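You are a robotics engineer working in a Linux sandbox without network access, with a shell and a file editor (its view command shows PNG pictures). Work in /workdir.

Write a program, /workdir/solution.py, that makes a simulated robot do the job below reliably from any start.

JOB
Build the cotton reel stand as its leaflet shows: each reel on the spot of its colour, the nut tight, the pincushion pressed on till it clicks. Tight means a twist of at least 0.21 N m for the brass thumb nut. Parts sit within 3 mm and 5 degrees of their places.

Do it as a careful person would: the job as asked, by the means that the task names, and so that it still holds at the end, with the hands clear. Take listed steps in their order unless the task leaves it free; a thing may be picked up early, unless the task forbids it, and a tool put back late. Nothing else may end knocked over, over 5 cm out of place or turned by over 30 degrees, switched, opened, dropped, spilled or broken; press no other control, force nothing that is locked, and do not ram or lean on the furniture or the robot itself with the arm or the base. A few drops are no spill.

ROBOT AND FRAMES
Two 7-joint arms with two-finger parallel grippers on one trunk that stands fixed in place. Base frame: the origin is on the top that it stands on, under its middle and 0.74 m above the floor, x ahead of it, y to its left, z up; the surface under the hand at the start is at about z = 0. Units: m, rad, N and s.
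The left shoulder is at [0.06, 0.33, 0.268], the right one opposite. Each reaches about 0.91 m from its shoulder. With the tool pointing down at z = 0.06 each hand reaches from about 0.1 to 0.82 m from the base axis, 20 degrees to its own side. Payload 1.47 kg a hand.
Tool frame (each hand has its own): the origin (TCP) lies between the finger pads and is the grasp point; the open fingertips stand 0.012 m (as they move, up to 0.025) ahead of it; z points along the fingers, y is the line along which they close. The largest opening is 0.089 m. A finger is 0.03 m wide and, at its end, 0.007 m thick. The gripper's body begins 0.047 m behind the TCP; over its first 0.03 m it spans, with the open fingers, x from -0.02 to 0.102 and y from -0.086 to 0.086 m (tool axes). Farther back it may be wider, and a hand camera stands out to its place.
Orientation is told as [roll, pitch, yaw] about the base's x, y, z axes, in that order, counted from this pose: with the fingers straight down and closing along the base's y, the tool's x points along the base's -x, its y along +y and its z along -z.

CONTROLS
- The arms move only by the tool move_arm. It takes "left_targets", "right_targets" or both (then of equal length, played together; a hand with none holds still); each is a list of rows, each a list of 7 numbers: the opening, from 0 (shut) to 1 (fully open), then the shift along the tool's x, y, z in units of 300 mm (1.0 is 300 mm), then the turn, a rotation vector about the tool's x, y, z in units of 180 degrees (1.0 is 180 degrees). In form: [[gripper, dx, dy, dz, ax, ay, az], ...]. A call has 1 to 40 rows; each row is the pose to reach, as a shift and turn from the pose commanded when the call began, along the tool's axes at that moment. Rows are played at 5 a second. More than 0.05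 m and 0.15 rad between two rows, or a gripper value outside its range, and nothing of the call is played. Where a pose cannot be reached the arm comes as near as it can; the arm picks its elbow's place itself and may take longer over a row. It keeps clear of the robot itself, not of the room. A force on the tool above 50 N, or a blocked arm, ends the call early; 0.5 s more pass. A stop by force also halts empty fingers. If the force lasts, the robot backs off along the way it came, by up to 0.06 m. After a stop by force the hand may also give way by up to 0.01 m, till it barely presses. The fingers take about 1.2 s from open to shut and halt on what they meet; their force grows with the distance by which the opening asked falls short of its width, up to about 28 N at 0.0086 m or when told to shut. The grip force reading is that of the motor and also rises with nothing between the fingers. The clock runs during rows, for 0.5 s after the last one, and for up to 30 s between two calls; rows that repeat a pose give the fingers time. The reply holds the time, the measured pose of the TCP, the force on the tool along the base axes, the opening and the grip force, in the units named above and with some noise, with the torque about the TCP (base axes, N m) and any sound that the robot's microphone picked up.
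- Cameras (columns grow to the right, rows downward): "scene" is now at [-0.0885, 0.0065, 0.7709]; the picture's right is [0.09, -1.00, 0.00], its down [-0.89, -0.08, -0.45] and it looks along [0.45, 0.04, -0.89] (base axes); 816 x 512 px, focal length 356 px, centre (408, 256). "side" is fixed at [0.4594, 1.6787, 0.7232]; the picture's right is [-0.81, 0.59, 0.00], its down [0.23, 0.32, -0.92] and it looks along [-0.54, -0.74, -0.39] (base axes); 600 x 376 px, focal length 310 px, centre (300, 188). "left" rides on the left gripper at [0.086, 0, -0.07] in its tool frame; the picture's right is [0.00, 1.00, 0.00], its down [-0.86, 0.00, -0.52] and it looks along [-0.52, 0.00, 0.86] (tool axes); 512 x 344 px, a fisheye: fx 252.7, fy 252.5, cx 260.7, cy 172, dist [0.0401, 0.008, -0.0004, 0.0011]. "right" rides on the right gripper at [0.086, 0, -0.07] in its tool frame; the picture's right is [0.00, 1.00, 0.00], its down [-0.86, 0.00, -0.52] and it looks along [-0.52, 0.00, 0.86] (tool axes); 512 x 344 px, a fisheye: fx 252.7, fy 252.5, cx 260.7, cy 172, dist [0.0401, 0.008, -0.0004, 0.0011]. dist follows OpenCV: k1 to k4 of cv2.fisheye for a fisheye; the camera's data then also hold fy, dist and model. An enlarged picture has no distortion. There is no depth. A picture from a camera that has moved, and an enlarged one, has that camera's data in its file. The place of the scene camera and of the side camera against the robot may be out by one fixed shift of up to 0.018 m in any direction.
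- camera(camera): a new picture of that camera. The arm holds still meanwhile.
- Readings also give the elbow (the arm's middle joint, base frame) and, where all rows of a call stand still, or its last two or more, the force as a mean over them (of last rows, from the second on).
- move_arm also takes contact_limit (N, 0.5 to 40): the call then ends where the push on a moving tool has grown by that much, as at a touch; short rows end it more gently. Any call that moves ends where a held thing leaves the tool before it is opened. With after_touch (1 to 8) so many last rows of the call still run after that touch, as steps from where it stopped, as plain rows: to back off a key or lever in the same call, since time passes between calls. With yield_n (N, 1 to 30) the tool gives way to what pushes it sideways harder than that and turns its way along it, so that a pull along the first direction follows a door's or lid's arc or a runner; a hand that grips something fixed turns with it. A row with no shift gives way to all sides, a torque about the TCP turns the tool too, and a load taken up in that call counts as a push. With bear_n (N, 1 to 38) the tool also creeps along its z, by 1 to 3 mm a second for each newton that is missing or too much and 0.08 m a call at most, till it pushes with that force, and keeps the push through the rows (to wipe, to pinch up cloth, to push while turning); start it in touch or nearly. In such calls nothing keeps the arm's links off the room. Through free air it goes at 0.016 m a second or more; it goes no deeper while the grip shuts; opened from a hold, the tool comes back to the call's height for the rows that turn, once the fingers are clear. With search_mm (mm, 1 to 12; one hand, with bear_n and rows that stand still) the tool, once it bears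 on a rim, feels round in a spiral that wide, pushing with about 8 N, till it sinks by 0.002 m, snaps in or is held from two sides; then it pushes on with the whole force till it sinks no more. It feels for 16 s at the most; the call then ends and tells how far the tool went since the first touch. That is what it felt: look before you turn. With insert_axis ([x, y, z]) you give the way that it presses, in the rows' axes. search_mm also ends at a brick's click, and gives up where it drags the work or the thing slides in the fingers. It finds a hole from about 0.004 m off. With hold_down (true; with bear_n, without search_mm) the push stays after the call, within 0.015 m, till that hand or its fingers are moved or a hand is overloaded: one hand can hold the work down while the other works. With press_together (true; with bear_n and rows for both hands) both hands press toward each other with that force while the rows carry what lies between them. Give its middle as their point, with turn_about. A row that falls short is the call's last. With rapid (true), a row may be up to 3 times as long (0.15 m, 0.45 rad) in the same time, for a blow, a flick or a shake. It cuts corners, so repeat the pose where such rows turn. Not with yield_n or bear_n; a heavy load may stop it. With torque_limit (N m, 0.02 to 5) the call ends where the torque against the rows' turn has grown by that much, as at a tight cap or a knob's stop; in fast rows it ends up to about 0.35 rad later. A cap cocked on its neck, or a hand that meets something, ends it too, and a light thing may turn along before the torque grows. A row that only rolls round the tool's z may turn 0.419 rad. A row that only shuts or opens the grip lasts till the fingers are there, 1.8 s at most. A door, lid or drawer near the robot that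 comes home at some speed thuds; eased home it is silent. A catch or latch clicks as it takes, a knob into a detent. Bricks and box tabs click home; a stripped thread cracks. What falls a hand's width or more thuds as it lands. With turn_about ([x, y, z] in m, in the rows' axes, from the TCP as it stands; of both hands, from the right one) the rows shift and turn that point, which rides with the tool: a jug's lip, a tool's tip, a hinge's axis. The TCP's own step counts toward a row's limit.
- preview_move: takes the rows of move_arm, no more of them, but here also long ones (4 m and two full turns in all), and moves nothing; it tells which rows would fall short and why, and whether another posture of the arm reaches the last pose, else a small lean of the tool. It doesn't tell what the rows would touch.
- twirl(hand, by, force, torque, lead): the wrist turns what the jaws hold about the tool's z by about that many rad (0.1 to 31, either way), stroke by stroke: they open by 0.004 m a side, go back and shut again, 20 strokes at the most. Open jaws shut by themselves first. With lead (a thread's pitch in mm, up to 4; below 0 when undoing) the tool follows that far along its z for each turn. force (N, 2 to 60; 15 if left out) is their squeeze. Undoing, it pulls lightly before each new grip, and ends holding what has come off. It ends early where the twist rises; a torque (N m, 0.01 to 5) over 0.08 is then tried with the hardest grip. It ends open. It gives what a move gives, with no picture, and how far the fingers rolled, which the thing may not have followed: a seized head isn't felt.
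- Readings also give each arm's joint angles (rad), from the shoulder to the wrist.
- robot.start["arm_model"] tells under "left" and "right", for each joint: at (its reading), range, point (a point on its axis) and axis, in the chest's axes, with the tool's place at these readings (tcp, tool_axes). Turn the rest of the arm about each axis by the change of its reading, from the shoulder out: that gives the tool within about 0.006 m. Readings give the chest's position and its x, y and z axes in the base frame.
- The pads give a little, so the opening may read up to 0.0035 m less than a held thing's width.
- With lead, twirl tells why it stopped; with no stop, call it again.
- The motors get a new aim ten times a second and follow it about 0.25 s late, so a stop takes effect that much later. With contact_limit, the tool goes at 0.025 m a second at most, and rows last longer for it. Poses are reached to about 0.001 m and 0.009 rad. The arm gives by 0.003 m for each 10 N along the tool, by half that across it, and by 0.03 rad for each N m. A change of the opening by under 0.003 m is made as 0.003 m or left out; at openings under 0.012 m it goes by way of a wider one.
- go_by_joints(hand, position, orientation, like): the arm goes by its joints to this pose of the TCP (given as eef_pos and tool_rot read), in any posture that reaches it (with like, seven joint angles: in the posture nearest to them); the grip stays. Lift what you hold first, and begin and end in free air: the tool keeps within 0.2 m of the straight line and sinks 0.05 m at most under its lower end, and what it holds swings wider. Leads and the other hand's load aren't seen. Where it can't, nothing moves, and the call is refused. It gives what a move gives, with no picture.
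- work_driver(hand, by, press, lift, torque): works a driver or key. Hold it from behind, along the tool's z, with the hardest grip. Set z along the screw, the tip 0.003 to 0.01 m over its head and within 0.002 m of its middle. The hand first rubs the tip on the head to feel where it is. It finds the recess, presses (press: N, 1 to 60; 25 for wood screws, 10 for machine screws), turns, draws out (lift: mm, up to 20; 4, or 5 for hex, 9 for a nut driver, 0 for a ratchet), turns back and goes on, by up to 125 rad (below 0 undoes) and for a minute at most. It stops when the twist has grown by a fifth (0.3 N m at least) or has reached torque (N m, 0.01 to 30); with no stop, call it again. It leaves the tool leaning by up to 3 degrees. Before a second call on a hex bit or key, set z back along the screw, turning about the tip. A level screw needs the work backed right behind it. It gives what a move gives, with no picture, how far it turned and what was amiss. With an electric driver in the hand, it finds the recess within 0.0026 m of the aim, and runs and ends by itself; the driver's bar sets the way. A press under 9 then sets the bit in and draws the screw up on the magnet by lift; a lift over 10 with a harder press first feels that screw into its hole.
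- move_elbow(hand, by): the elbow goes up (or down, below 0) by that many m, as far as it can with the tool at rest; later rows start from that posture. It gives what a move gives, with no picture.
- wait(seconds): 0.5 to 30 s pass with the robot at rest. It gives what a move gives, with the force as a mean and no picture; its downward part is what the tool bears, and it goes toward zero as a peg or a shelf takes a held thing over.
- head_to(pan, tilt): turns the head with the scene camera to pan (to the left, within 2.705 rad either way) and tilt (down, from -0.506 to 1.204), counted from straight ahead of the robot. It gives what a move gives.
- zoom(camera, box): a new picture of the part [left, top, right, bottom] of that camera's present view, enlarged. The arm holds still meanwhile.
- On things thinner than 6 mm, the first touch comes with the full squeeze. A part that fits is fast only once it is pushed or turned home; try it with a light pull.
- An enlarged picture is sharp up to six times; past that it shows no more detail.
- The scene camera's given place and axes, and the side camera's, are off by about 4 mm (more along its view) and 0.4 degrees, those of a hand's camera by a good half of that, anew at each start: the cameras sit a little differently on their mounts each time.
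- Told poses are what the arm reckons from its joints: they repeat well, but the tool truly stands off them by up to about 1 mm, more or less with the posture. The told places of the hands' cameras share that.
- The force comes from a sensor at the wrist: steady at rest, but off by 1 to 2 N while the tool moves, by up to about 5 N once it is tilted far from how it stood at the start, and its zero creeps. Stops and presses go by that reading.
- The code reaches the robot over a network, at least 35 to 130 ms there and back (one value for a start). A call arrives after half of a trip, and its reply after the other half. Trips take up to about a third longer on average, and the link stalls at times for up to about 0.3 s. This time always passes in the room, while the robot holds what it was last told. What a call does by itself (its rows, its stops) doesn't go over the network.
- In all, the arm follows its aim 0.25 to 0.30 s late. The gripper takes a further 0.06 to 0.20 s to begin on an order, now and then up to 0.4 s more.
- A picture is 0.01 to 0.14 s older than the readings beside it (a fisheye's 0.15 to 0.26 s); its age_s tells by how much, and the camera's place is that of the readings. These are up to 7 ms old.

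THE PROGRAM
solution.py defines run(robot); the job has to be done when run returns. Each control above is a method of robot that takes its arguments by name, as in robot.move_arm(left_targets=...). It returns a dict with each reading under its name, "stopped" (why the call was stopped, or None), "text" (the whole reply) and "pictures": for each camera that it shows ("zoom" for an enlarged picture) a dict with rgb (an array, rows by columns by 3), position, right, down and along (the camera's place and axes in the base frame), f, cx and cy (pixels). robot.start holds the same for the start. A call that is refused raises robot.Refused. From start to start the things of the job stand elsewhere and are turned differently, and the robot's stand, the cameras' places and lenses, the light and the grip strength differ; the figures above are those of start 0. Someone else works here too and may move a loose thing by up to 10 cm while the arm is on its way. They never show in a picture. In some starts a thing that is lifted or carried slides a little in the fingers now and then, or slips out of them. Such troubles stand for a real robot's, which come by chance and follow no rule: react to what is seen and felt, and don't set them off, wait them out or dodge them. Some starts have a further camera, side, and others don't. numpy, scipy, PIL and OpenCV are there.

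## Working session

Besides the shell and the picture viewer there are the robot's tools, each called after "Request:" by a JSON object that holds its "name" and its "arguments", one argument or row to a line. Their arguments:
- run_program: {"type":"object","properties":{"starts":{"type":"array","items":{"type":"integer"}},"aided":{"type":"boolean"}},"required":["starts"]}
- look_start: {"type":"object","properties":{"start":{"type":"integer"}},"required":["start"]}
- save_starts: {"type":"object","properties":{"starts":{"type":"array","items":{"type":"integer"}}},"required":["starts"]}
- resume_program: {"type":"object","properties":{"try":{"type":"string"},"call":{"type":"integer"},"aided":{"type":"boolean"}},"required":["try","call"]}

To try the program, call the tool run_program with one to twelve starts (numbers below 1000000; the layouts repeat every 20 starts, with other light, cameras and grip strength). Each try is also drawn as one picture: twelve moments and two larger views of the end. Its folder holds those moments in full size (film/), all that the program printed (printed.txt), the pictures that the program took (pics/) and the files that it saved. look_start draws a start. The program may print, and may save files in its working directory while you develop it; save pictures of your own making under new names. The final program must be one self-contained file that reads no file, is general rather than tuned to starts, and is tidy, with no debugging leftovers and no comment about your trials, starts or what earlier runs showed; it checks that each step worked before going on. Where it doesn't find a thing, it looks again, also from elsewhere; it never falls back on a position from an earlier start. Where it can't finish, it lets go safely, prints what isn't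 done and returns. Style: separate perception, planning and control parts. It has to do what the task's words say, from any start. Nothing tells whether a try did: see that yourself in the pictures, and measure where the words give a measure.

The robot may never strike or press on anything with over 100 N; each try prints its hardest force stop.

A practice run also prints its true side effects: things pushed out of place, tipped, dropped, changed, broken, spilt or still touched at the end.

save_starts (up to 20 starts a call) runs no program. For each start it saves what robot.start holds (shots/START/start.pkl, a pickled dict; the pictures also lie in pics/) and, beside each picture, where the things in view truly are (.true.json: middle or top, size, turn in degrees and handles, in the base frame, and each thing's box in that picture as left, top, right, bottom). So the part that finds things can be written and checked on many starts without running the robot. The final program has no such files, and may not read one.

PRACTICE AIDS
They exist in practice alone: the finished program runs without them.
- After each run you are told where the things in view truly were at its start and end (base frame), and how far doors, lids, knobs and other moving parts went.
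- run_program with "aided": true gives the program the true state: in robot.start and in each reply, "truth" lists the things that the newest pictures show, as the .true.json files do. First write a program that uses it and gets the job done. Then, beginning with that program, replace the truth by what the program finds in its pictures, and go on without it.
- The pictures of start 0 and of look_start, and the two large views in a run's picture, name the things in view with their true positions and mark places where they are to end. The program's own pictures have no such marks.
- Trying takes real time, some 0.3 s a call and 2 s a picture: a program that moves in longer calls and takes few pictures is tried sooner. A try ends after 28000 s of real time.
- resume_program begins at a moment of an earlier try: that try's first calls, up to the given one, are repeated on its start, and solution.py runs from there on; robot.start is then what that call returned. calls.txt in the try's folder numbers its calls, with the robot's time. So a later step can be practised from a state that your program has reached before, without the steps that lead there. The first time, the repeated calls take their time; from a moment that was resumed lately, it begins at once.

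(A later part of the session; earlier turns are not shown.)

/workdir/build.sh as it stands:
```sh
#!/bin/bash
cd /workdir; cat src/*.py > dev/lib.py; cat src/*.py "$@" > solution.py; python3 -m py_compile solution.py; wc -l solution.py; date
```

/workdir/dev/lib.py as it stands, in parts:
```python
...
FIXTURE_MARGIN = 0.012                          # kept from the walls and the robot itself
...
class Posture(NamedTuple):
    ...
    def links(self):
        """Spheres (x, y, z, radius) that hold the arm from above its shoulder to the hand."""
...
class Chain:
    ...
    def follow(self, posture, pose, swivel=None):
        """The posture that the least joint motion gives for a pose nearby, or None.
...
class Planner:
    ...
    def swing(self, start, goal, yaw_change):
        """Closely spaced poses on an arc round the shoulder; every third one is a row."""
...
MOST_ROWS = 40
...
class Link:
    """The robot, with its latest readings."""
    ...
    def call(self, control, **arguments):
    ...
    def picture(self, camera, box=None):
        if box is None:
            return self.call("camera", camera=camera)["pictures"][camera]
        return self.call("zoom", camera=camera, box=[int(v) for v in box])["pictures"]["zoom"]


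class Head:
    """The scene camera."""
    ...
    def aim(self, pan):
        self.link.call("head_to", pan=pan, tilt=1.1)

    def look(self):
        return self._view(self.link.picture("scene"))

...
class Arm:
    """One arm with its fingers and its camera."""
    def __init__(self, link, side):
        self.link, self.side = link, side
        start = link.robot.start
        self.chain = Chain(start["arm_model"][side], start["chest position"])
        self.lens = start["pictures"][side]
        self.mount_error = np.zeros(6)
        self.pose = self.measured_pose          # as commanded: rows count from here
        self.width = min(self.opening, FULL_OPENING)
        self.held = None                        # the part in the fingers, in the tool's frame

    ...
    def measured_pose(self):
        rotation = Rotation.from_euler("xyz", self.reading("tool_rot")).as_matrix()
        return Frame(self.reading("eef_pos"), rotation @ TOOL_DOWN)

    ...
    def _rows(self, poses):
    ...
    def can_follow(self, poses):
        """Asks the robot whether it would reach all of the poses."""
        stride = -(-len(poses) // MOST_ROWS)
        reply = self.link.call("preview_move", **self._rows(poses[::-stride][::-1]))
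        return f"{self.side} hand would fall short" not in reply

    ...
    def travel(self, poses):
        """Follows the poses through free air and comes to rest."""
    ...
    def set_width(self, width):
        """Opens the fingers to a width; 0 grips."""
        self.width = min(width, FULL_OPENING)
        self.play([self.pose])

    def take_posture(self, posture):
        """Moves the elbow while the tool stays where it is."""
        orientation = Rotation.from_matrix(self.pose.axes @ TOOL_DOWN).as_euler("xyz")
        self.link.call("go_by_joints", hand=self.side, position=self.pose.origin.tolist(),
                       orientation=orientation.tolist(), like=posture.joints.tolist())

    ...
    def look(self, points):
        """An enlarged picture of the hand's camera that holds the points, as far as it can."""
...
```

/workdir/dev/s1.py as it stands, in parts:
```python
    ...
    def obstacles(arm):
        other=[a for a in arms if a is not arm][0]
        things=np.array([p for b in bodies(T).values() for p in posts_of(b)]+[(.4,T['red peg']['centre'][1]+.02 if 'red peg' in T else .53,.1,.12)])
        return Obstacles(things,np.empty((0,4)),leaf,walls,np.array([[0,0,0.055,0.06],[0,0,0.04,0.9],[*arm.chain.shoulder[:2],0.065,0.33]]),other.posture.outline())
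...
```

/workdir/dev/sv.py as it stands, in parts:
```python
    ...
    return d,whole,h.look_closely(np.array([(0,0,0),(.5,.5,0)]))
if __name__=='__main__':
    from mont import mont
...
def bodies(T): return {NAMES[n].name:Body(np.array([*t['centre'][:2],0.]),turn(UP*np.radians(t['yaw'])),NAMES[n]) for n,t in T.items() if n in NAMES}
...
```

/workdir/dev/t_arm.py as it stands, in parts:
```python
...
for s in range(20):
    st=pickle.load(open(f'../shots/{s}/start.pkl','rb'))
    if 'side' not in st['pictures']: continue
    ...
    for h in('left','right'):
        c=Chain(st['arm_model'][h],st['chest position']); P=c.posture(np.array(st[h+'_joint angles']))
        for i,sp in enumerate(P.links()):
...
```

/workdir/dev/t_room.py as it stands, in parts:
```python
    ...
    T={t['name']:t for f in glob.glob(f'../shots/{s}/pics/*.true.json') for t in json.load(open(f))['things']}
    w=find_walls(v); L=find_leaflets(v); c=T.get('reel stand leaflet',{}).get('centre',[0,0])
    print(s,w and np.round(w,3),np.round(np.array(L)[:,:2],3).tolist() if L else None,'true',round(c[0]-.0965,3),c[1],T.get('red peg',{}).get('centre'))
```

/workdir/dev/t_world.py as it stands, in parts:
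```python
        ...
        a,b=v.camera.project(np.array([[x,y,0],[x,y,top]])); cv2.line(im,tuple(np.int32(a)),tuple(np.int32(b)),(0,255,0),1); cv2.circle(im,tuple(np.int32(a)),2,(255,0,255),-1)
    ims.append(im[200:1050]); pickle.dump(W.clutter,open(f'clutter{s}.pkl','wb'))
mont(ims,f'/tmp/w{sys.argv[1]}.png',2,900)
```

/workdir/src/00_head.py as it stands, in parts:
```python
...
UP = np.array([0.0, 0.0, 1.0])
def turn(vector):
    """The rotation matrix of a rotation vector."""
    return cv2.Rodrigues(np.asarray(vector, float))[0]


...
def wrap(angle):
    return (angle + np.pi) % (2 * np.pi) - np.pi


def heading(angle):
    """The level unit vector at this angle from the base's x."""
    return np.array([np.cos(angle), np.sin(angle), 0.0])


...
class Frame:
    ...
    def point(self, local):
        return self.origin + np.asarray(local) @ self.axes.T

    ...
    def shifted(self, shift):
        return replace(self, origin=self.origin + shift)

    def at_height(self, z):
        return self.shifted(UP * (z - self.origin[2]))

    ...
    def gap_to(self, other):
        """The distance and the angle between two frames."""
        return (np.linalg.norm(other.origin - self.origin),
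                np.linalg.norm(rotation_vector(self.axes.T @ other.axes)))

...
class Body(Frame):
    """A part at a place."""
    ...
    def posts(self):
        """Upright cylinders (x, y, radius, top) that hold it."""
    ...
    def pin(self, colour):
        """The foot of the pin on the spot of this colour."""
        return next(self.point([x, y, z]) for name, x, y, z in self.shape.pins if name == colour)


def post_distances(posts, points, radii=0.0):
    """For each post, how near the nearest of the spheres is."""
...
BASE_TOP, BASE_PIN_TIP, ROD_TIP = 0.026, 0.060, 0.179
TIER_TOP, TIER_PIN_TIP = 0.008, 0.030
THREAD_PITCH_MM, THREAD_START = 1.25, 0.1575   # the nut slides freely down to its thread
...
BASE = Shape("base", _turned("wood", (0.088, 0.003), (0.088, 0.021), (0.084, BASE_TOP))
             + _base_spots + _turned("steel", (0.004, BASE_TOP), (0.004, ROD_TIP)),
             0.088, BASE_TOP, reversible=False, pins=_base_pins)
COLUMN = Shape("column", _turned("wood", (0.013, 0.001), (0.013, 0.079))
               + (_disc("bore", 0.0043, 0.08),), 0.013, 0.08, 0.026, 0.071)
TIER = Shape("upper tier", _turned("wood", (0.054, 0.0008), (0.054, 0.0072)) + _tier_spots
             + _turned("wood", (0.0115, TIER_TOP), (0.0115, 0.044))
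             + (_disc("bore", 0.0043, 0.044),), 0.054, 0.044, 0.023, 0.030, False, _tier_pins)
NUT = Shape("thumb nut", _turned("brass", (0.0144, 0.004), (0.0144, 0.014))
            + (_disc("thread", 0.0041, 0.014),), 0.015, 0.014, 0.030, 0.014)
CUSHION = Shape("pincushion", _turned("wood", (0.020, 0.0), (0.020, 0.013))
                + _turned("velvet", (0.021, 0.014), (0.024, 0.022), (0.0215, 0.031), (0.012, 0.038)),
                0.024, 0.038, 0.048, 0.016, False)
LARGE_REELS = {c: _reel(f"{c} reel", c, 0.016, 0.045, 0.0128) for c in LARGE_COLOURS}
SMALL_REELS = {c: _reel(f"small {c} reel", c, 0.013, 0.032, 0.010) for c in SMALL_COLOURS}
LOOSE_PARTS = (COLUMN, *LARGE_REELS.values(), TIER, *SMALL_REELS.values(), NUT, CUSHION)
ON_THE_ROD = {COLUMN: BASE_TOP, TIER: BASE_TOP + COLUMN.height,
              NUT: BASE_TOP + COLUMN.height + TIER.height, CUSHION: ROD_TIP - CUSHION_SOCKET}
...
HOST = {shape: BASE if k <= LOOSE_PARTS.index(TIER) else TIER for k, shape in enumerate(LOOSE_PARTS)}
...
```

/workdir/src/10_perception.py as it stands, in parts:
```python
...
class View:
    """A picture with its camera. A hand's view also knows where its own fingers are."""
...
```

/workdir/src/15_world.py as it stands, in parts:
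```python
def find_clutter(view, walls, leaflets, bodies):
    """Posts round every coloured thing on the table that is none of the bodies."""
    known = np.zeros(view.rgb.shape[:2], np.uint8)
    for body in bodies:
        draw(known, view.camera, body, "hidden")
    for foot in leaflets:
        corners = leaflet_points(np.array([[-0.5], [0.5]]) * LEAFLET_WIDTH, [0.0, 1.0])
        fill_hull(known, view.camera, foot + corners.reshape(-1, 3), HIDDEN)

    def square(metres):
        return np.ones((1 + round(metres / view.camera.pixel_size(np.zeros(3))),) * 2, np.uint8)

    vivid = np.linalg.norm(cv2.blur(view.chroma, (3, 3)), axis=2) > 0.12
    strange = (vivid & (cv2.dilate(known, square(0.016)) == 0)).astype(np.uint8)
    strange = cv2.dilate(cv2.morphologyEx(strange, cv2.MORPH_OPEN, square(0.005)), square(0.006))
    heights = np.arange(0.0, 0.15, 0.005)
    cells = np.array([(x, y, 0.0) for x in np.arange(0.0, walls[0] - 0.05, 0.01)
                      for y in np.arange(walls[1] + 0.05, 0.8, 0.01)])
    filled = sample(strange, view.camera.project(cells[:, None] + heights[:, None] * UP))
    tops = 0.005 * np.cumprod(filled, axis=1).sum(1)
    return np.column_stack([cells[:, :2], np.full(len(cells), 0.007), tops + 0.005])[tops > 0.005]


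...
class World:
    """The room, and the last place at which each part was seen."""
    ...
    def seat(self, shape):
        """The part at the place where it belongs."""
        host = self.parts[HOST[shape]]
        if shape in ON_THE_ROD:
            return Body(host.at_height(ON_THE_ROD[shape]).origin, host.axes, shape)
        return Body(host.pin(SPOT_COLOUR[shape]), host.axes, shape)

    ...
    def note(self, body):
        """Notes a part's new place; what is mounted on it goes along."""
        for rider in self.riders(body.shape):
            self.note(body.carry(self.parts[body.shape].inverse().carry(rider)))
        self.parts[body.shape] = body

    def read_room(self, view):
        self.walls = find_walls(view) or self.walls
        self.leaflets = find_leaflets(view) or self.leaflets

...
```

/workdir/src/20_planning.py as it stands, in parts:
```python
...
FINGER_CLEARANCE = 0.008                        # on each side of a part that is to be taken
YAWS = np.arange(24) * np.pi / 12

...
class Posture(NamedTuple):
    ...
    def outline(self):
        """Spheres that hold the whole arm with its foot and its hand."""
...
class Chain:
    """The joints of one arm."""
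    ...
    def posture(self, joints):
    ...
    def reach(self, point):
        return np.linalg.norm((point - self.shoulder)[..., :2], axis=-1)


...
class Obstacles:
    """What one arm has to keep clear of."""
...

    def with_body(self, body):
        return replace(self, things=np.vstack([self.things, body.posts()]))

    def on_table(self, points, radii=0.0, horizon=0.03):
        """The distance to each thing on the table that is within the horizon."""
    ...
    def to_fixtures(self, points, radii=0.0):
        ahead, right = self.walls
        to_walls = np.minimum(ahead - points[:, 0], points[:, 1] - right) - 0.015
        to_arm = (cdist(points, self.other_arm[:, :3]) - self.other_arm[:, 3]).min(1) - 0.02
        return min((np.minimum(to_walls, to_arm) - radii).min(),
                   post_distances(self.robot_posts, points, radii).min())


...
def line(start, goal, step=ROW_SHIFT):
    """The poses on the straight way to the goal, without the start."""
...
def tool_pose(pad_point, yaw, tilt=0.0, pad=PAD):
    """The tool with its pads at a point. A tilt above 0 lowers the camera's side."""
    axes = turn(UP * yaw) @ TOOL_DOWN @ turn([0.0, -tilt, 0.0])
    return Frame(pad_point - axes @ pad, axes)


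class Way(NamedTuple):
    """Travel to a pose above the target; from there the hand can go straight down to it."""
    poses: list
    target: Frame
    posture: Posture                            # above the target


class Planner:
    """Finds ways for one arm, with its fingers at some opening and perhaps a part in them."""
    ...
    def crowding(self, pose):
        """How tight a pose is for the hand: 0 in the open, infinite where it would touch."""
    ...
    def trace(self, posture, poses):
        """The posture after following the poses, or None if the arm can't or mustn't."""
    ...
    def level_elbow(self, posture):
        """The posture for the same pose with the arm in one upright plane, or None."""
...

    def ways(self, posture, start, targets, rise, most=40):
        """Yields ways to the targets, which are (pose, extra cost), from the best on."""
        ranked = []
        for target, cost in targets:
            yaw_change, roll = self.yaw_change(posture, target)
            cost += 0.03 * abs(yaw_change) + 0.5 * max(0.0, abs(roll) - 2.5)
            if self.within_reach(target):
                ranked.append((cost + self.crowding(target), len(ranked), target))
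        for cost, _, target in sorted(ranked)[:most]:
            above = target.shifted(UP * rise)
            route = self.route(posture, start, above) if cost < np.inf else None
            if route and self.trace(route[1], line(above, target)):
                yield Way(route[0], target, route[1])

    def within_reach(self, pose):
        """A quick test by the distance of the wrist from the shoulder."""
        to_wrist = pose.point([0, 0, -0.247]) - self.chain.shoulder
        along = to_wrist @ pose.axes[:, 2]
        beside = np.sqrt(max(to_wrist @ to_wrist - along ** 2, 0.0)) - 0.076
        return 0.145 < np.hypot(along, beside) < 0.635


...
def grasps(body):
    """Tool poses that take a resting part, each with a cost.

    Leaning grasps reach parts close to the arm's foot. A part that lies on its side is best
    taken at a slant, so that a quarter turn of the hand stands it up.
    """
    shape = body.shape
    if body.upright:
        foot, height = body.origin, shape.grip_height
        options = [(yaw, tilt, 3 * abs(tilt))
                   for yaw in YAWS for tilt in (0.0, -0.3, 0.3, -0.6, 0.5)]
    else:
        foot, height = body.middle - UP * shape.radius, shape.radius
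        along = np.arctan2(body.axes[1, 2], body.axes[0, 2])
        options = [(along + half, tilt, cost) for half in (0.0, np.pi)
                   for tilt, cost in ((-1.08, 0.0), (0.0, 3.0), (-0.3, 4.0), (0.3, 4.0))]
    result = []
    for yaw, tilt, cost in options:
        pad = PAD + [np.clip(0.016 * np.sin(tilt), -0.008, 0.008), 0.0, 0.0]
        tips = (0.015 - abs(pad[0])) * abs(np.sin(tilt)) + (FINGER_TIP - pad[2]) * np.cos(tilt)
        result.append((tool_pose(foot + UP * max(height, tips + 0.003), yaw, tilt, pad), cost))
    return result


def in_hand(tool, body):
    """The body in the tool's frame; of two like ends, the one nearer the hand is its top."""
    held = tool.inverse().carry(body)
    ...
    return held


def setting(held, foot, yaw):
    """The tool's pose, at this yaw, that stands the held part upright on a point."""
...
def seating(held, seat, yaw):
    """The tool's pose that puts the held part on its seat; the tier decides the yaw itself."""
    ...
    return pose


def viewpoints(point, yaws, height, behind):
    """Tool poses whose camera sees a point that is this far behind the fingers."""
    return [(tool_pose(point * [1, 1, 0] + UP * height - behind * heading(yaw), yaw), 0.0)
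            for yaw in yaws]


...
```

View /tmp/w.png

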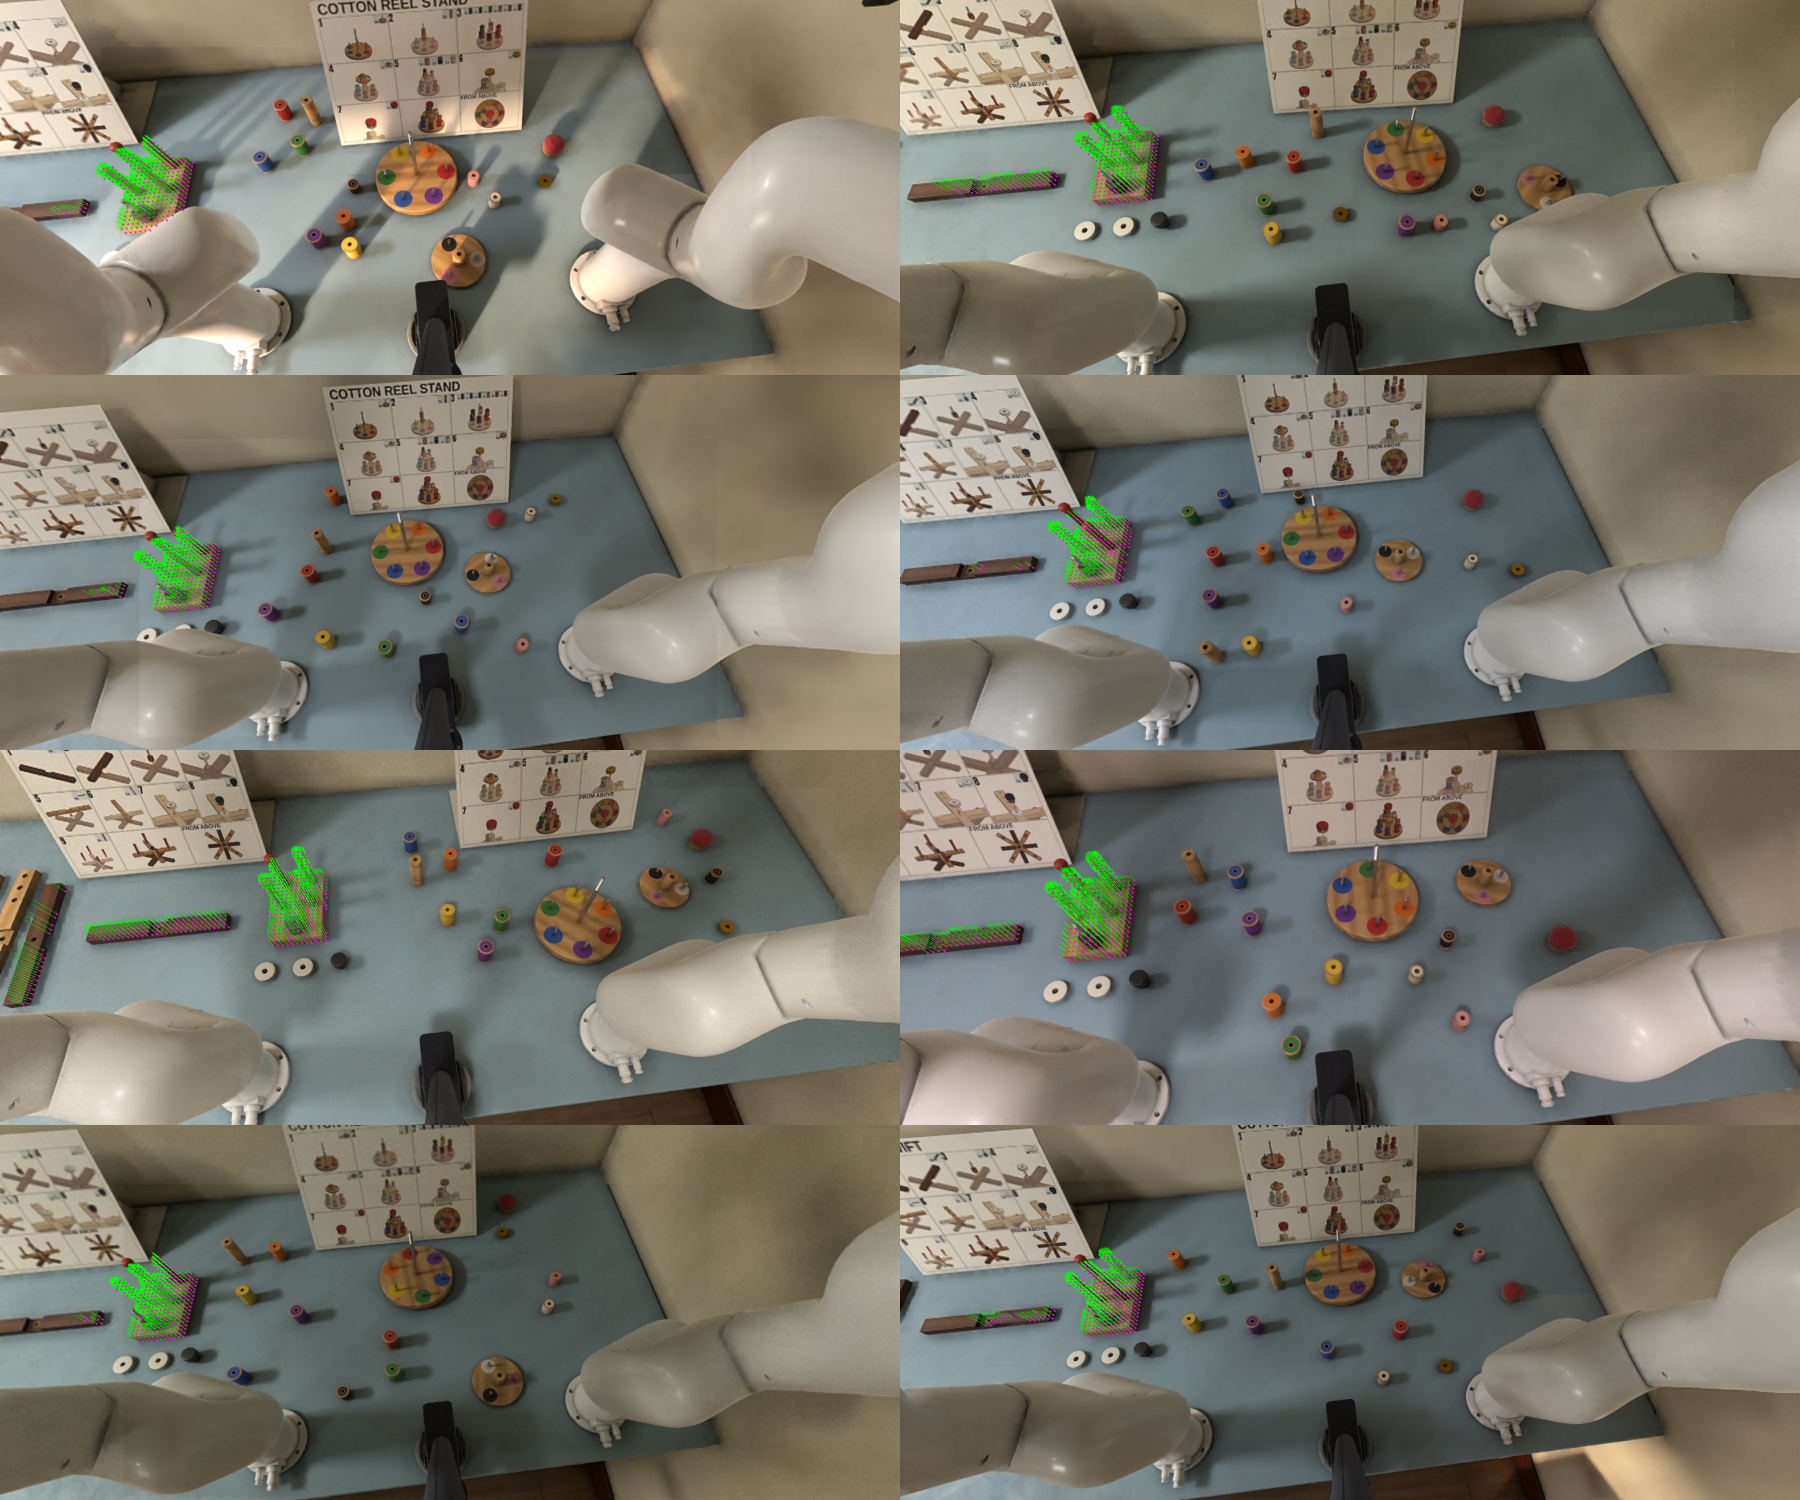

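```bash
cd /workdir; python3 - <<'EOF'
p='src/15_world.py'; s=open(p).read()
s=s.replace('''    tops = 0.005 * np.cumprod(filled, axis=1).sum(1)
    return np.column_stack([cells[:, :2], np.full(len(cells), 0.007), tops + 0.005])[tops > 0.005]
''','''    mostly = np.cumsum(filled, axis=1) >= 0.75 * np.arange(1, len(heights) + 1)
    tops = (heights * filled * mostly).max(1) * filled[:, 0]
    return np.column_stack([cells[:, :2], np.full(len(cells), 0.007), tops + 0.01])[tops > 0]
''')
open(p,'w').write(s)

p='src/20_planning.py'; s=open(p).read()
s=s.replace('''YAWS = np''','''RELEASE_CLEARANCE = 0.004
LOOK_RISE = 0.09                                # above a grasp, the hand looks at the part
HOVER_GAP = 0.018                               # between a held part and the tip of its pin
SET_GAP = 0.001                                 # a part is let go this high above its seat
YAWS = np''')
s=s.replace('''    def with_body(self, body):''','''    @classmethod
    def of(cls, world, chain, other_arm, without=None):
        things = [post for shape, body in world.parts.items() if shape is not without
                  for post in body.posts()]
        robot_posts = [(0, 0, 0.055, 0.06), (0, 0, 0.04, 0.9), (*chain.shoulder[:2], 0.065, 0.33)]
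        return cls(np.reshape(things, (-1, 4)), world.clutter, world.leaflets, world.walls,
                   np.array(robot_posts), other_arm.outline())

    def with_body(self, body):''')
s=s.replace('''    posture: Posture                            # above the target
''','''    posture: Posture                            # above the target
    cost: float
''')
s=s.replace('''    def ways(self, posture, start, targets, rise, most=40):
        """Yields ways to the targets, which are (pose, extra cost), from the best on."""
        ranked = []
        for target, cost in targets:
            yaw_change, roll = self.yaw_change(posture, target)
            cost += 0.03 * abs(yaw_change) + 0.5 * max(0.0, abs(roll) - 2.5)
            if self.within_reach(target):
                ranked.append((cost + self.crowding(target), len(ranked), target))
        for cost, _, target in sorted(ranked)[:most]:
            above = target.shifted(UP * rise)
            route = self.route(posture, start, above) if cost < np.inf else None
            if route and self.trace(route[1], line(above, target)):
                yield Way(route[0], target, route[1])
''','''    def ways(self, posture, start, targets, most=40):
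        """Yields ways to the targets, from the best on."""
        ranked = []
        for pose, cost, rise in targets:
            yaw_change, roll = self.yaw_change(posture, pose)
            cost += 0.03 * abs(yaw_change) + 0.5 * max(0.0, abs(roll) - 2.5)
            if self.within_reach(pose):
                ranked.append((cost + self.crowding(pose), len(ranked), pose, rise))
        for cost, _, pose, rise in sorted(ranked)[:most]:
            above = pose.shifted(UP * rise)
            route = self.route(posture, start, above) if cost < np.inf else None
            if route and self.trace(route[1], line(above, pose)):
                yield Way(route[0], pose, route[1], cost)
''')
s=s.replace('''class Way(NamedTuple):''','''class Target(NamedTuple):
    """A pose for the tool, to be reached straight down from this far above it."""
    pose: Frame
    cost: float = 0.0
    rise: float = 0.0


class Way(NamedTuple):''')
s=s.replace('''        result.append((tool_pose(foot + UP * max(height, tips + 0.003), yaw, tilt, pad), cost))''','''        pose = tool_pose(foot + UP * max(height, tips + 0.003), yaw, tilt, pad)
        result.append(Target(pose, cost, LOOK_RISE))''')
s=s.replace('''    """Tool poses that take a resting part, each with a cost.''','''    """Targets at which the fingers take a resting part.''')
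a=s.index('def viewpoints(')
s=s[:a]+'''def entry_height(shape):
    """The z at which a part's foot meets the tip of its pin."""
    if shape in ON_THE_ROD:
        return ROD_TIP
    return BASE_PIN_TIP if HOST[shape] is BASE else ON_THE_ROD[TIER] + TIER_PIN_TIP


def seatings(held, seat):
    """Targets at which the held part is let go on its pin.

    The rod may meet the palm before the column is home; it then slides the rest of the way.
    """
    shape = held.shape
    floor = THREAD_START if shape is NUT else seat.origin[2]
    gaps = SET_GAP + (np.arange(0.0, 0.03, 0.005) if shape is COLUMN else np.zeros(1))
    return [Target(seating(held, seat.at_height(floor + gap), yaw), 10 * gap,
                   entry_height(shape) + HOVER_GAP - floor - gap)
            for yaw in YAWS[:1 if shape.pins else None] for gap in gaps]


def set_downs(held, world, obstacles, chains):
    """Targets that stand the held part on a free spot which both arms reach."""
    spots = np.array([(x, y, 0.0) for x in np.arange(0.14, 0.6, 0.02)
                      for y in np.arange(-0.3, 0.31, 0.02)])
    reaches = np.array([chain.reach(spots) for chain in chains])
    strain = np.clip(np.maximum(0.25 - reaches, reaches - 0.52), 0, None).sum(0)
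    room = np.array([min(obstacles.on_table(spot[None], horizon=0.12).min(),
                         obstacles.to_fixtures(spot[None]),
                         post_distances(world.clutter, spot[None]).min(initial=1.0) - 0.1)
                     for spot in spots]) - held.shape.radius
    costs = np.where(room > 0.02, 20 * strain - 10 * np.minimum(room, 0.07), np.inf)
    return [Target(setting(held, spots[k] + UP * SET_GAP, yaw), costs[k] + 1, LOOK_RISE)
            for k in np.argsort(costs)[:6] for yaw in YAWS[::2]]


def open_width(shape, clearance=FINGER_CLEARANCE):
    return shape.grip_width + 2 * clearance


def plan_fetch(chain, obstacles, posture, body, destinations):
    """The way to the best grasp from which the arm can go on to one of destinations(held)."""
    shape = body.shape
    fetcher = Planner(chain, obstacles.with_body(body), open_width(shape))
    for way in itertools.islice(fetcher.ways(posture, posture.tool, grasps(body), most=60), 12):
        held = in_hand(way.target, body)
        carrier = Planner(chain, obstacles, open_width(shape, RELEASE_CLEARANCE), held)
        onward = next(carrier.ways(way.posture, way.poses[-1], destinations(held), most=6), None)
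        if onward:
            farthest = max(chain.reach(w.target.origin) for w in (way, onward))
            return way._replace(cost=way.cost + onward.cost + 2 * farthest)
    return None


def viewpoints(point, yaws, height, behind, cost=0.0):
    """Targets from which the camera sees a point that is this far ahead of the fingers."""
    return [Target(tool_pose(point * [1, 1, 0] + UP * height - behind * heading(yaw), yaw), cost)
            for yaw in yaws]


def rest_poses(chain, outward, height):
    """High targets near the shoulder, turned out by about this angle."""
    side = np.sign(chain.shoulder[1])
    return [Target(tool_pose(chain.shoulder * [1, 1, 0] + 0.27 * heading(side * (outward - less))
                             + UP * height, yaw), less)
            for less in (0.0, 0.2, 0.4, 0.6) for yaw in YAWS[::2]]
'''
open(p,'w').write(s)
EOF
./build.sh
cat > dev/t_feas.py <<'EOF'
from sv import *
import sys,time,os
def world_of(s):
    st=pickle.load(open(f'../shots/{s}/start.pkl','rb')); v=View(st['pictures']['scene']); T=things(s)
    W=World(); W.read_room(v)
    if 'reel stand leaflet' in T:
        c=T['reel stand leaflet']['centre']; W.leaflets=[np.array([c[0]-.0965,c[1],0])]+[l for l in W.leaflets if abs(l[1]-c[1])>.3]
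    if os.path.exists(f'clutter{s}.pkl'): W.clutter=pickle.load(open(f'clutter{s}.pkl','rb'))
    elif 'red peg' in T:
        x,y,_=T['red peg']['centre']; W.clutter=np.array([(x-a,y+b,.015,.125) for a in (0,.045) for b in (0,.06)]+[(x-a,y+b,.02,.035) for a in np.arange(0,.13,.02) for b in (0,.03,.06)])
    for b in bodies(T).values(): W.note(b)
    return st,W
def parked(st,W):
    ch={k:Chain(st['arm_model'][k],st['chest position']) for k in ('left','right')}
    po={k:ch[k].posture(np.array(st[k+'_joint angles'])) for k in ch}
    for k,o in (('left','right'),('right','left')):
      for args in ((-.35,.55),(.7,.48)):
        P=Planner(ch[k],Obstacles.of(W,ch[k],po[o]),.08)
        po[k]=P.level_elbow(po[k]) or po[k]
        w=next(P.ways(po[k],po[k].tool,rest_poses(ch[k],*args)),None)
        if w is None: print('no rest',k,args); continue
        po[k]=P.level_elbow(w.posture) or w.posture
    return ch,po
if __name__=='__main__':
  for s in map(int,sys.argv[1:]):
    st,W=world_of(s); ch,po=parked(st,W); out=[]; t0=time.time()
    for shape in LOOSE_PARTS:
        plans={k:plan_fetch(ch[k],Obstacles.of(W,ch[k],po[o],shape),po[k],W.parts[shape],lambda h:seatings(h,W.seat(shape))) for k,o in (('left','right'),('right','left'))}
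        ok={k:p for k,p in plans.items() if p}
        name=shape.name.replace(' reel','').replace('small ','s').replace('upper ','').replace('thumb ','')[:3]
        if ok:
            k=min(ok,key=lambda k:ok[k].cost); p=ok[k]; tilt=np.arcsin(p.target.axes[2,0])
            out.append(f"{name}:{k[0].upper() if len(ok)==2 else k[0]}{p.cost:.1f}"+(f"/t{tilt:.1f}" if abs(tilt)>.01 else ''))
        else:
            rel=[k[0] for k,o in (('left','right'),('right','left')) for ob in [Obstacles.of(W,ch[k],po[o],shape)] if plan_fetch(ch[k],ob,po[k],W.parts[shape],lambda h:set_downs(h,W,ob,ch.values()))]
            out.append(f"{name}:RELAY{rel}")
        W.note(W.seat(shape)); W.mounted.add(shape)
    print(s,' '.join(out),round(time.time()-t0),flush=True)
EOF
cd dev; export OMP_NUM_THREADS=1 OPENBLAS_NUM_THREADS=1; (timeout 570 python3 t_feas.py 0 1 2 3 4 5 6 7 8 9 & timeout 570 python3 t_feas.py 10 11 12 13 14 15 16 17 18 19; wait)
```

```text
1467 solution.py
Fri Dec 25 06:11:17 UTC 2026
10 col:r2.3 red:RELAY['l', 'r'] ora:r1.7 yel:R1.5 gre:R1.2 blu:l1.8 pur:RELAY['l', 'r'] tie:r2.0 swh:r3.4/t-0.5 sbl:r1.9 spi:r2.1 nut:r1.3 pin:r1.4 44
11 col:L2.3 red:L1.6 ora:r1.5 yel:R1.4 gre:R2.5/t-0.3 blu:L1.6 pur:R1.9 tie:R2.3 swh:R1.6 sbl:R1.7 spi:r3.7/t-0.5 nut:r2.2/t-0.3 pin:r2.1/t-0.3 40
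0 col:l3.0/t0.3 red:l1.6 ora:L1.9 yel:l2.4/t0.3 gre:L1.3 blu:L1.4 pur:r3.6/t-0.5 tie:L3.4/t0.3 swh:R1.7 sbl:R1.9 spi:L2.1 nut:R1.5 pin:R1.2 87
1 col:R2.3 red:R1.6 ora:R1.9 yel:R1.7 gre:R1.8 blu:L1.7 pur:R2.5/t0.3 tie:r2.0 swh:RELAY['r'] sbl:R3.1/t0.3 spi:r3.3/t0.3 nut:R1.3 pin:r1.1 52
12 col:L1.9 red:L2.1/t0.3 ora:l1.6 yel:r2.2 gre:L2.8/t0.3 blu:L1.5 pur:L2.6/t0.3 tie:RELAY['r'] swh:R1.8 sbl:R1.6 spi:R1.7 nut:R1.4 pin:R1.1 92
13 col:L2.9/t0.3 red:L1.8 ora:R1.8 yel:L1.6 gre:L1.5 blu:L1.6 pur:R1.9 tie:R2.1 swh:R1.8 sbl:L1.9 spi:L1.9 nut:R1.5 pin:r1.8 29
2 col:l2.1 red:L1.6 ora:l3.8/t-0.5 yel:l3.4/t0.6 gre:L1.5 blu:l2.8/t0.3 pur:L2.6/t-0.3 tie:R2.3 swh:R1.8 sbl:L1.7 spi:RELAY[] nut:r1.5 pin:R1.3 80
14 col:R2.1 red:L1.7 ora:L1.6 yel:R2.6/t-0.3 gre:L1.6 blu:L2.8/t-0.3 pur:R1.7 tie:r1.9 swh:r2.3 sbl:r1.5 spi:r1.6 nut:r1.2 pin:r1.2 35
3 col:RELAY[] red:L1.6 ora:R1.7 yel:l2.5/t0.3 gre:L1.4 blu:L1.5 pur:r3.1/t0.3 tie:R2.2 swh:R2.9/t0.3 sbl:RELAY[] spi:L1.8 nut:r2.3/t0.3 pin:R1.3 30
4 col:L2.4 red:L1.8 ora:R1.5 yel:L1.6 gre:RELAY['l'] blu:R1.5 pur:R1.6 tie:R2.2 swh:r3.0/t-0.3 sbl:R1.7 spi:R1.6 nut:r1.4 pin:R1.2 33
15 col:l2.2 red:R1.7 ora:l1.6 yel:L1.5 gre:R1.6 blu:l3.3/t-0.5 pur:l2.1 tie:RELAY['r'] swh:r2.0 sbl:RELAY['l'] spi:R1.8 nut:R1.6 pin:r1.6 60
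16 col:L2.3 red:R1.4 ora:l1.7 yel:L1.6 gre:L1.5 blu:R1.8 pur:R1.8 tie:R2.7 swh:R1.8 sbl:r1.9 spi:R1.8 nut:r3.3/t0.6 pin:r1.3 16
5 col:l2.7/t0.3 red:l3.2/t0.6 ora:L1.6 yel:L1.4 gre:L1.5 blu:L1.5 pur:L1.6 tie:r2.2 swh:L1.9 sbl:L3.3/t0.3 spi:r4.0/t-0.3 nut:R1.5 pin:R1.2 42
6 col:L2.2 red:L2.4/t0.3 ora:L1.4 yel:L1.4 gre:R2.3 blu:r3.2/t0.3 pur:R3.0/t-0.3 tie:R2.2 swh:R1.7 sbl:R2.0 spi:r2.1 nut:L1.5 pin:R2.0/t0.3 46
17 col:L2.2 red:L1.3 ora:l1.7 yel:l1.7 gre:R1.8 blu:R1.6 pur:L1.7 tie:RELAY['r'] swh:L3.0/t0.3 sbl:L1.8 spi:R2.0 nut:r1.6 pin:R1.4 72
18 col:l2.3 red:L2.2/t0.3 ora:L1.3 yel:l1.4 gre:L1.9 blu:L1.6 pur:L1.7 tie:R2.3 swh:RELAY['r'] sbl:R2.1 spi:R2.0 nut:L1.5 pin:R1.4 29
7 col:L2.0 red:r3.3/t0.6 ora:L1.6 yel:L1.4 gre:L1.5 blu:R1.7 pur:l1.9 tie:R2.4 swh:r4.0/t0.6 sbl:L2.0 spi:R1.9 nut:r1.6 pin:R1.3 57
19 col:l2.1 red:R1.4 ora:L2.8/t-0.3 yel:L1.5 gre:L1.3 blu:L1.6 pur:RELAY[] tie:R2.3 swh:R1.8 sbl:L2.0 spi:L3.7/t0.3 nut:RELAY[] pin:R2.2/t0.3 29
8 col:L2.1 red:L1.5 ora:R1.6 yel:L2.8/t0.3 gre:L1.6 blu:r3.3/t0.3 pur:L1.8 tie:R2.4 swh:L1.9 sbl:R1.7 spi:R2.0 nut:R1.4 pin:r2.2/t0.3 43
9 col:L2.1 red:L1.6 ora:L1.6 yel:L2.4/t0.3 gre:L1.4 blu:R1.6 pur:L1.6 tie:L2.4 swh:r1.8 sbl:R2.3 spi:L2.1 nut:L1.5 pin:R1.4 54
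```

```bash
cd /workdir/dev; cat > t_why.py <<'EOF'
from t_feas import *
import collections
def why(P,posture,poses):
    for pose in poses:
        nx=P.chain.follow(posture,pose)
        if nx is None:
            j=posture.joints; m=np.minimum(j-P.chain.low,P.chain.high-j); return f'ik(J{m.argmin()+1}:{m.min():.2f})'
        posture=nx; sp=posture.links(); O=P.obstacles
        v=dict(linkfix=O.to_fixtures(sp[:,:3],sp[:,3]),handfix=O.to_fixtures(posture.tool.point(P.coarse)),linktab=O.on_table(sp[:,:3],sp[:,3]).min())
        if min(v.values())<FIXTURE_MARGIN:
            k=min(v,key=v.get); return k+(str(np.argmin([O.to_fixtures(q[None,:3],q[3:]) for q in sp])) if k=='linkfix' else '')
    return posture
for a in sys.argv[1:]:
    s,name=a.split(':'); st,W=world_of(int(s)); ch,po=parked(st,W); shape=next(x for x in LOOSE_PARTS if x.name.startswith(name))
    for sh in LOOSE_PARTS[:LOOSE_PARTS.index(shape)]: W.note(W.seat(sh)); W.mounted.add(sh)
    body=W.parts[shape]; print(a,body.origin,'base',W.parts[BASE].origin)
    for k,o in (('left','right'),('right','left')):
        P=Planner(ch[k],Obstacles.of(W,ch[k],po[o]),open_width(shape)); C=collections.Counter()
        for t in grasps(body):
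            pts=t.pose.point(P.coarse)
            if not P.within_reach(t.pose): r='reach'
            elif P.obstacles.to_fixtures(pts)<FIXTURE_MARGIN: r='fix'
            elif P.crowding(t.pose)==np.inf: r='crowd'
            else:
                above=t.pose.shifted(UP*t.rise); yc,_=P.yaw_change(po[k],above); f=above.at_height(max(.2,above.origin[2]))
                r=why(P,po[k],P.swing(po[k].tool,f,yc)[3::3]+line(f,t.pose))
                if not isinstance(r,str):
                    rr=P.route(po[k],po[k].tool,above); r=f'OK{np.arcsin(t.pose.axes[2,0]):.1f}' if rr else 'noroute'
            C[r]+=1
        print('  ',k,round(float(ch[k].reach(body.origin)),3),dict(C))
print(np.array(st['arm_model']['left']['range']).T)
EOF
python3 t_why.py "2:small pink" 3:col "3:small black" 19:purple 19:thumb 15:upper "18:small white"
```

```text
2:small pink [ 0.089 -0.188  0.   ] base [0.353 0.038 0.   ]
   left 0.519 {'fix': 104, 'handfix': 6, 'linkfix9': 1, 'linkfix11': 7, 'ik(J6:1.36)': 1, 'linkfix5': 1}
   right 0.145 {'reach': 98, 'ik(J7:0.02)': 3, 'ik(J7:0.04)': 2, 'ik(J7:0.06)': 1, 'fix': 3, 'linkfix2': 4, 'linkfix12': 6, 'linkfix4': 3}
3:col [0.122 0.233 0.   ] base [0.375 0.004 0.   ]
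   left 0.115 {'reach': 102, 'fix': 12, 'linkfix5': 1, 'OK-0.5': 1, 'linkfix11': 4}
   right 0.567 {'fix': 116, 'reach': 4}
3:small black [0.498 0.043 0.   ] base [0.375 0.004 0.   ]
   left 0.523 {'crowd': 120}
   right 0.575 {'crowd': 116, 'reach': 4}
19:purple [0.135 0.246 0.   ] base [0.355 0.011 0.   ]
   left 0.113 {'reach': 105, 'fix': 11, 'OK-0.5': 1, 'linkfix11': 3}
   right 0.581 {'fix': 116, 'reach': 4}
19:thumb [ 0.042 -0.224  0.   ] base [0.355 0.011 0.   ]
   left 0.554 {'fix': 120}
   right 0.107 {'reach': 107, 'fix': 11, 'linkfix4': 2}
15:upper [ 0.13  -0.134  0.   ] base [0.411 0.018 0.   ]
   left 0.469 {'handfix': 21, 'linkfix9': 10, 'crowd': 29, 'fix': 17, 'linkfix11': 35, 'linkfix10': 3, 'linkfix3': 1, 'ik(J7:0.01)': 1, 'ik(J7:0.04)': 2, 'linkfix5': 1}
   right 0.208 {'reach': 68, 'OK0.3': 2, 'OK0.6': 2, 'crowd': 21, 'ik(J7:0.00)': 1, 'ik(J7:0.05)': 2, 'ik(J7:0.02)': 1, 'linkfix12': 10, 'ik(J2:0.11)': 1, 'OK-0.3': 1, 'linkfix4': 6, 'linkfix9': 1, 'linkfix10': 1, 'fix': 3}
18:small white [ 0.165 -0.228  0.   ] base [0.352 0.097 0.   ]
   left 0.568 {'fix': 97, 'handfix': 18, 'ik(J4:0.84)': 1, 'linkfix9': 1, 'reach': 3}
   right 0.146 {'reach': 94, 'OK0.6': 3, 'ik(J7:0.06)': 1, 'fix': 3, 'ik(J7:0.03)': 1, 'linkfix2': 2, 'linkfix12': 8, 'OK-0.3': 3, 'OK-0.5': 5}
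[[-3.0543 -2.0246 -3.0543 -0.0524 -3.0543 -1.6581 -3.0543]
 [ 3.0543  2.0595  3.0543  3.1591  3.0543  3.1067  3.0543]]
```

```bash
cd /workdir; python3 - <<'EOF'
p='src/20_planning.py'; s=open(p).read()
s=s.replace("(0.0, -0.3, 0.3, -0.6, 0.5)]","(0.0, -0.3, 0.3, -0.6, 0.58, -0.9)]")
s=s.replace("robot_posts = [(0, 0, 0.055, 0.06), (0, 0, 0.04, 0.9), (*chain.shoulder[:2], 0.065, 0.33)]","""robot_posts = [(0, 0, 0.055, 0.06), (0, 0, 0.04, 0.9),
                       (*chain.shoulder[:2], 0.062, 0.03), (*chain.shoulder[:2], 0.052, 0.32)]""")
s=s.replace("grasps(body), most=60), 12)","grasps(body), most=150), 12)")
open(p,'w').write(s)
EOF
./build.sh; cd dev;  python3 t_why.py "2:small pink" 3:col 19:purple 19:thumb  "10:red" "10:small white" "15:small black"
```

```text
1468 solution.py
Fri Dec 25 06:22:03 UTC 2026
2:small pink [ 0.089 -0.188  0.   ] base [0.353 0.038 0.   ]
   left 0.519 {'fix': 112, 'handfix': 12, 'linkfix10': 4, 'linkfix9': 3, 'linkfix11': 7, 'reach': 5, 'linkfix5': 1}
   right 0.145 {'reach': 105, 'ik(J7:0.02)': 4, 'OK0.9': 2, 'ik(J7:0.04)': 2, 'ik(J7:0.03)': 3, 'ik(J7:0.06)': 1, 'ik(J7:0.01)': 1, 'fix': 3, 'linkfix2': 8, 'linkfix12': 10, 'linkfix4': 3, 'ik(J2:0.04)': 1, 'ik(J4:0.05)': 1}
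3:col [0.122 0.233 0.   ] base [0.375 0.004 0.   ]
   left 0.115 {'reach': 110, 'ik(J7:0.00)': 1, 'ik(J7:0.04)': 1, 'fix': 11, 'OK0.9': 1, 'OK-0.6': 1, 'linkfix5': 2, 'linkfix11': 6, 'linkfix3': 7, 'ik(J7:0.03)': 2, 'ik(J7:0.01)': 1, 'ik(J7:0.06)': 1}
   right 0.567 {'fix': 130, 'reach': 14}
19:purple [0.135 0.246 0.   ] base [0.355 0.011 0.   ]
   left 0.113 {'reach': 112, 'fix': 15, 'ik(J7:0.01)': 2, 'ik(J7:0.03)': 2, 'OK-0.6': 1, 'linkfix11': 4, 'linkfix3': 6, 'ik(J7:0.06)': 1, 'ik(J7:0.05)': 1}
   right 0.581 {'fix': 128, 'reach': 16}
19:thumb [ 0.042 -0.224  0.   ] base [0.355 0.011 0.   ]
   left 0.554 {'fix': 137, 'reach': 7}
   right 0.107 {'reach': 114, 'fix': 23, 'ik(J7:0.02)': 1, 'ik(J7:0.05)': 1, 'linkfix2': 2, 'linkfix4': 3}
10:red [ 0.464 -0.307  0.   ] base [ 0.288 -0.318  0.   ]
   left 0.754 {'reach': 103, 'crowd': 3, 'OK0.6': 9, 'OK0.9': 5, 'ik(J4:0.80)': 1, 'OK0.3': 5, 'linkfix3': 2, 'ik(J4:0.83)': 1, 'linktab': 1, 'ik(J4:0.84)': 1, 'ik(J4:0.76)': 3, 'OK-0.3': 4, 'OK-0.6': 3, 'ik(J7:0.12)': 1, 'ik(J7:0.04)': 1, 'ik(J4:0.89)': 1}
   right 0.405 {'ik(J7:0.01)': 2, 'ik(J7:0.10)': 1, 'ik(J7:0.09)': 1, 'ik(J7:0.02)': 2, 'crowd': 24, 'ik(J7:0.12)': 1, 'ik(J7:0.17)': 1, 'OK-0.3': 18, 'ik(J7:0.16)': 1, 'OK0.0': 22, 'ik(J7:0.15)': 1, 'OK-0.6': 14, 'OK0.3': 20, 'OK0.6': 11, 'ik(J7:0.04)': 2, 'OK0.9': 9, 'ik(J4:0.55)': 1, 'linkfix2': 3, 'linktab': 4, 'ik(J4:0.24)': 1, 'ik(J4:0.19)': 1, 'ik(J4:0.88)': 1, 'ik(J7:0.05)': 1, 'ik(J7:0.08)': 1, 'ik(J7:0.11)': 1}
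10:small white [ 0.127 -0.46   0.   ] base [ 0.288 -0.318  0.   ]
   left 0.793 {'reach': 124, 'fix': 20}
   right 0.146 {'reach': 103, 'OK0.6': 3, 'ik(J7:0.08)': 1, 'linkfix2': 1, 'ik(J7:0.19)': 1, 'crowd': 2, 'OK-0.6': 11, 'OK-0.3': 2, 'ik(J2:0.14)': 1, 'ik(J2:0.08)': 2, 'ik(J2:0.05)': 2, 'ik(J2:0.01)': 2, 'ik(J2:0.00)': 1, 'ik(J2:0.03)': 1, 'ik(J2:0.02)': 2, 'fix': 2, 'ik(J2:0.06)': 1, 'ik(J7:0.01)': 3, 'ik(J7:0.07)': 1, 'ik(J7:0.02)': 1, 'ik(J7:0.00)': 1}
15:small black [0.138 0.19  0.   ] base [0.411 0.018 0.   ]
   left 0.16 {'reach': 95, 'OK0.6': 2, 'OK0.9': 4, 'linkfix5': 4, 'OK-0.3': 3, 'linkfix11': 11, 'linkfix3': 14, 'ik(J7:0.03)': 2, 'ik(J7:0.06)': 2, 'ik(J7:0.00)': 1, 'ik(J7:0.02)': 4, 'ik(J7:0.01)': 1, 'ik(J7:0.05)': 1}
   right 0.526 {'handfix': 29, 'fix': 86, 'linkfix4': 3, 'reach': 6, 'linkfix12': 8, 'linkfix9': 4, 'linkfix10': 8}
[[-3.0543 -2.0246 -3.0543 -0.0524 -3.0543 -1.6581 -3.0543]
 [ 3.0543  2.0595  3.0543  3.1591  3.0543  3.1067  3.0543]]
```

```bash
cd /workdir; cat > dev/s2.py <<'EOF'


import pickle,time,re,collections
np.set_printoptions(precision=3,suppress=True,linewidth=200)
NAMES={'reel stand base':BASE,'turned column':COLUMN,'upper tier':TIER,'brass thumb nut':NUT,'pincushion':CUSHION,**{f'{c} cotton reel':s for c,s in LARGE_REELS.items()},**{f'small {c} cotton reel':s for c,s in SMALL_REELS.items()}}
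def run(robot):
    link=Link(robot); head=Head(link); arms=[Arm(link,s) for s in ('left','right')]
    W=World(); head.aim(-0.12); W.read_room(head.look())
    def upd():
        for t in link.readings['truth']:
            if t['name'] in NAMES: W.note(Body(np.array([*t['centre'][:2],0.]),turn(UP*np.radians(t['yaw'])),NAMES[t['name']]))
    upd()
    other=lambda arm:[a for a in arms if a is not arm][0]
    def planner(arm): return Planner(arm.chain,Obstacles.of(W,arm.chain,other(arm).posture),arm.opening)
    def go(arm,targets):
        for w in planner(arm).ways(arm.posture,arm.pose,targets):
            if arm.can_follow(w.poses):
                arm.travel(w.poses); break
        lv=planner(arm).level_elbow(arm.posture)
        if lv is not None: arm.take_posture(lv)
    for arm in arms: go(arm,rest_poses(arm.chain,-0.35,0.55))
    head.look(); upd()
    link.picture('scene',[430,280,700,450])
    for arm in arms: go(arm,rest_poses(arm.chain,0.7,0.48))
    out=[]
    for arm,shape in ((arms[1],NUT),(arms[0],NUT),(arms[1],LARGE_REELS['purple'])):
        arm.set_width(open_width(shape)); P=planner(arm); po=arm.posture
        for t in grasps(W.parts[shape]):
            tilt=-np.arcsin(t.pose.axes[2,0])
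            if arm is arms[1] and shape is NUT:
                if abs(tilt)<.5 and round(t.pose.yaw/np.pi*12)%4: continue
            elif abs(tilt)>.4 or round(t.pose.yaw/np.pi*12)%3: continue
            f=t.pose.at_height(.2); yc,_=P.yaw_change(po,f)
            poses=P.swing(arm.pose,f,yc)[3::3]+line(f,t.pose)
            stride = -(-len(poses) // MOST_ROWS)
            r=link.call("preview_move", **arm._rows(poses[::-stride][::-1]))
            out.append((arm.side,shape.name,tilt,t.pose.yaw,len(poses[::-stride]),r))
    pickle.dump(out,open('prev.pkl','wb'))
    # flip
    arm=arms[1]
    for z in (.48,.36,.28):
        go(arm,rest_poses(arm.chain,0.0,z)); j=arm.posture.joints; print(z,j)
        like=j.copy(); like[4]=-np.sign(j[4])*2.95; like[5]=-j[5]; like[6]=wrap(j[6]+np.pi)
        try:
            t0=link.readings['time_s']; arm.take_posture(arm.chain.posture(like)); print('flip',arm.posture.joints,link.readings['time_s']-t0,arm.measured_pose.gap_to(arm.pose)); link.picture('scene'); break
        except Mishap as m: print(m)
EOF
./build.sh dev/s2.py
```

```text
1514 solution.py
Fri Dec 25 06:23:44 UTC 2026
```

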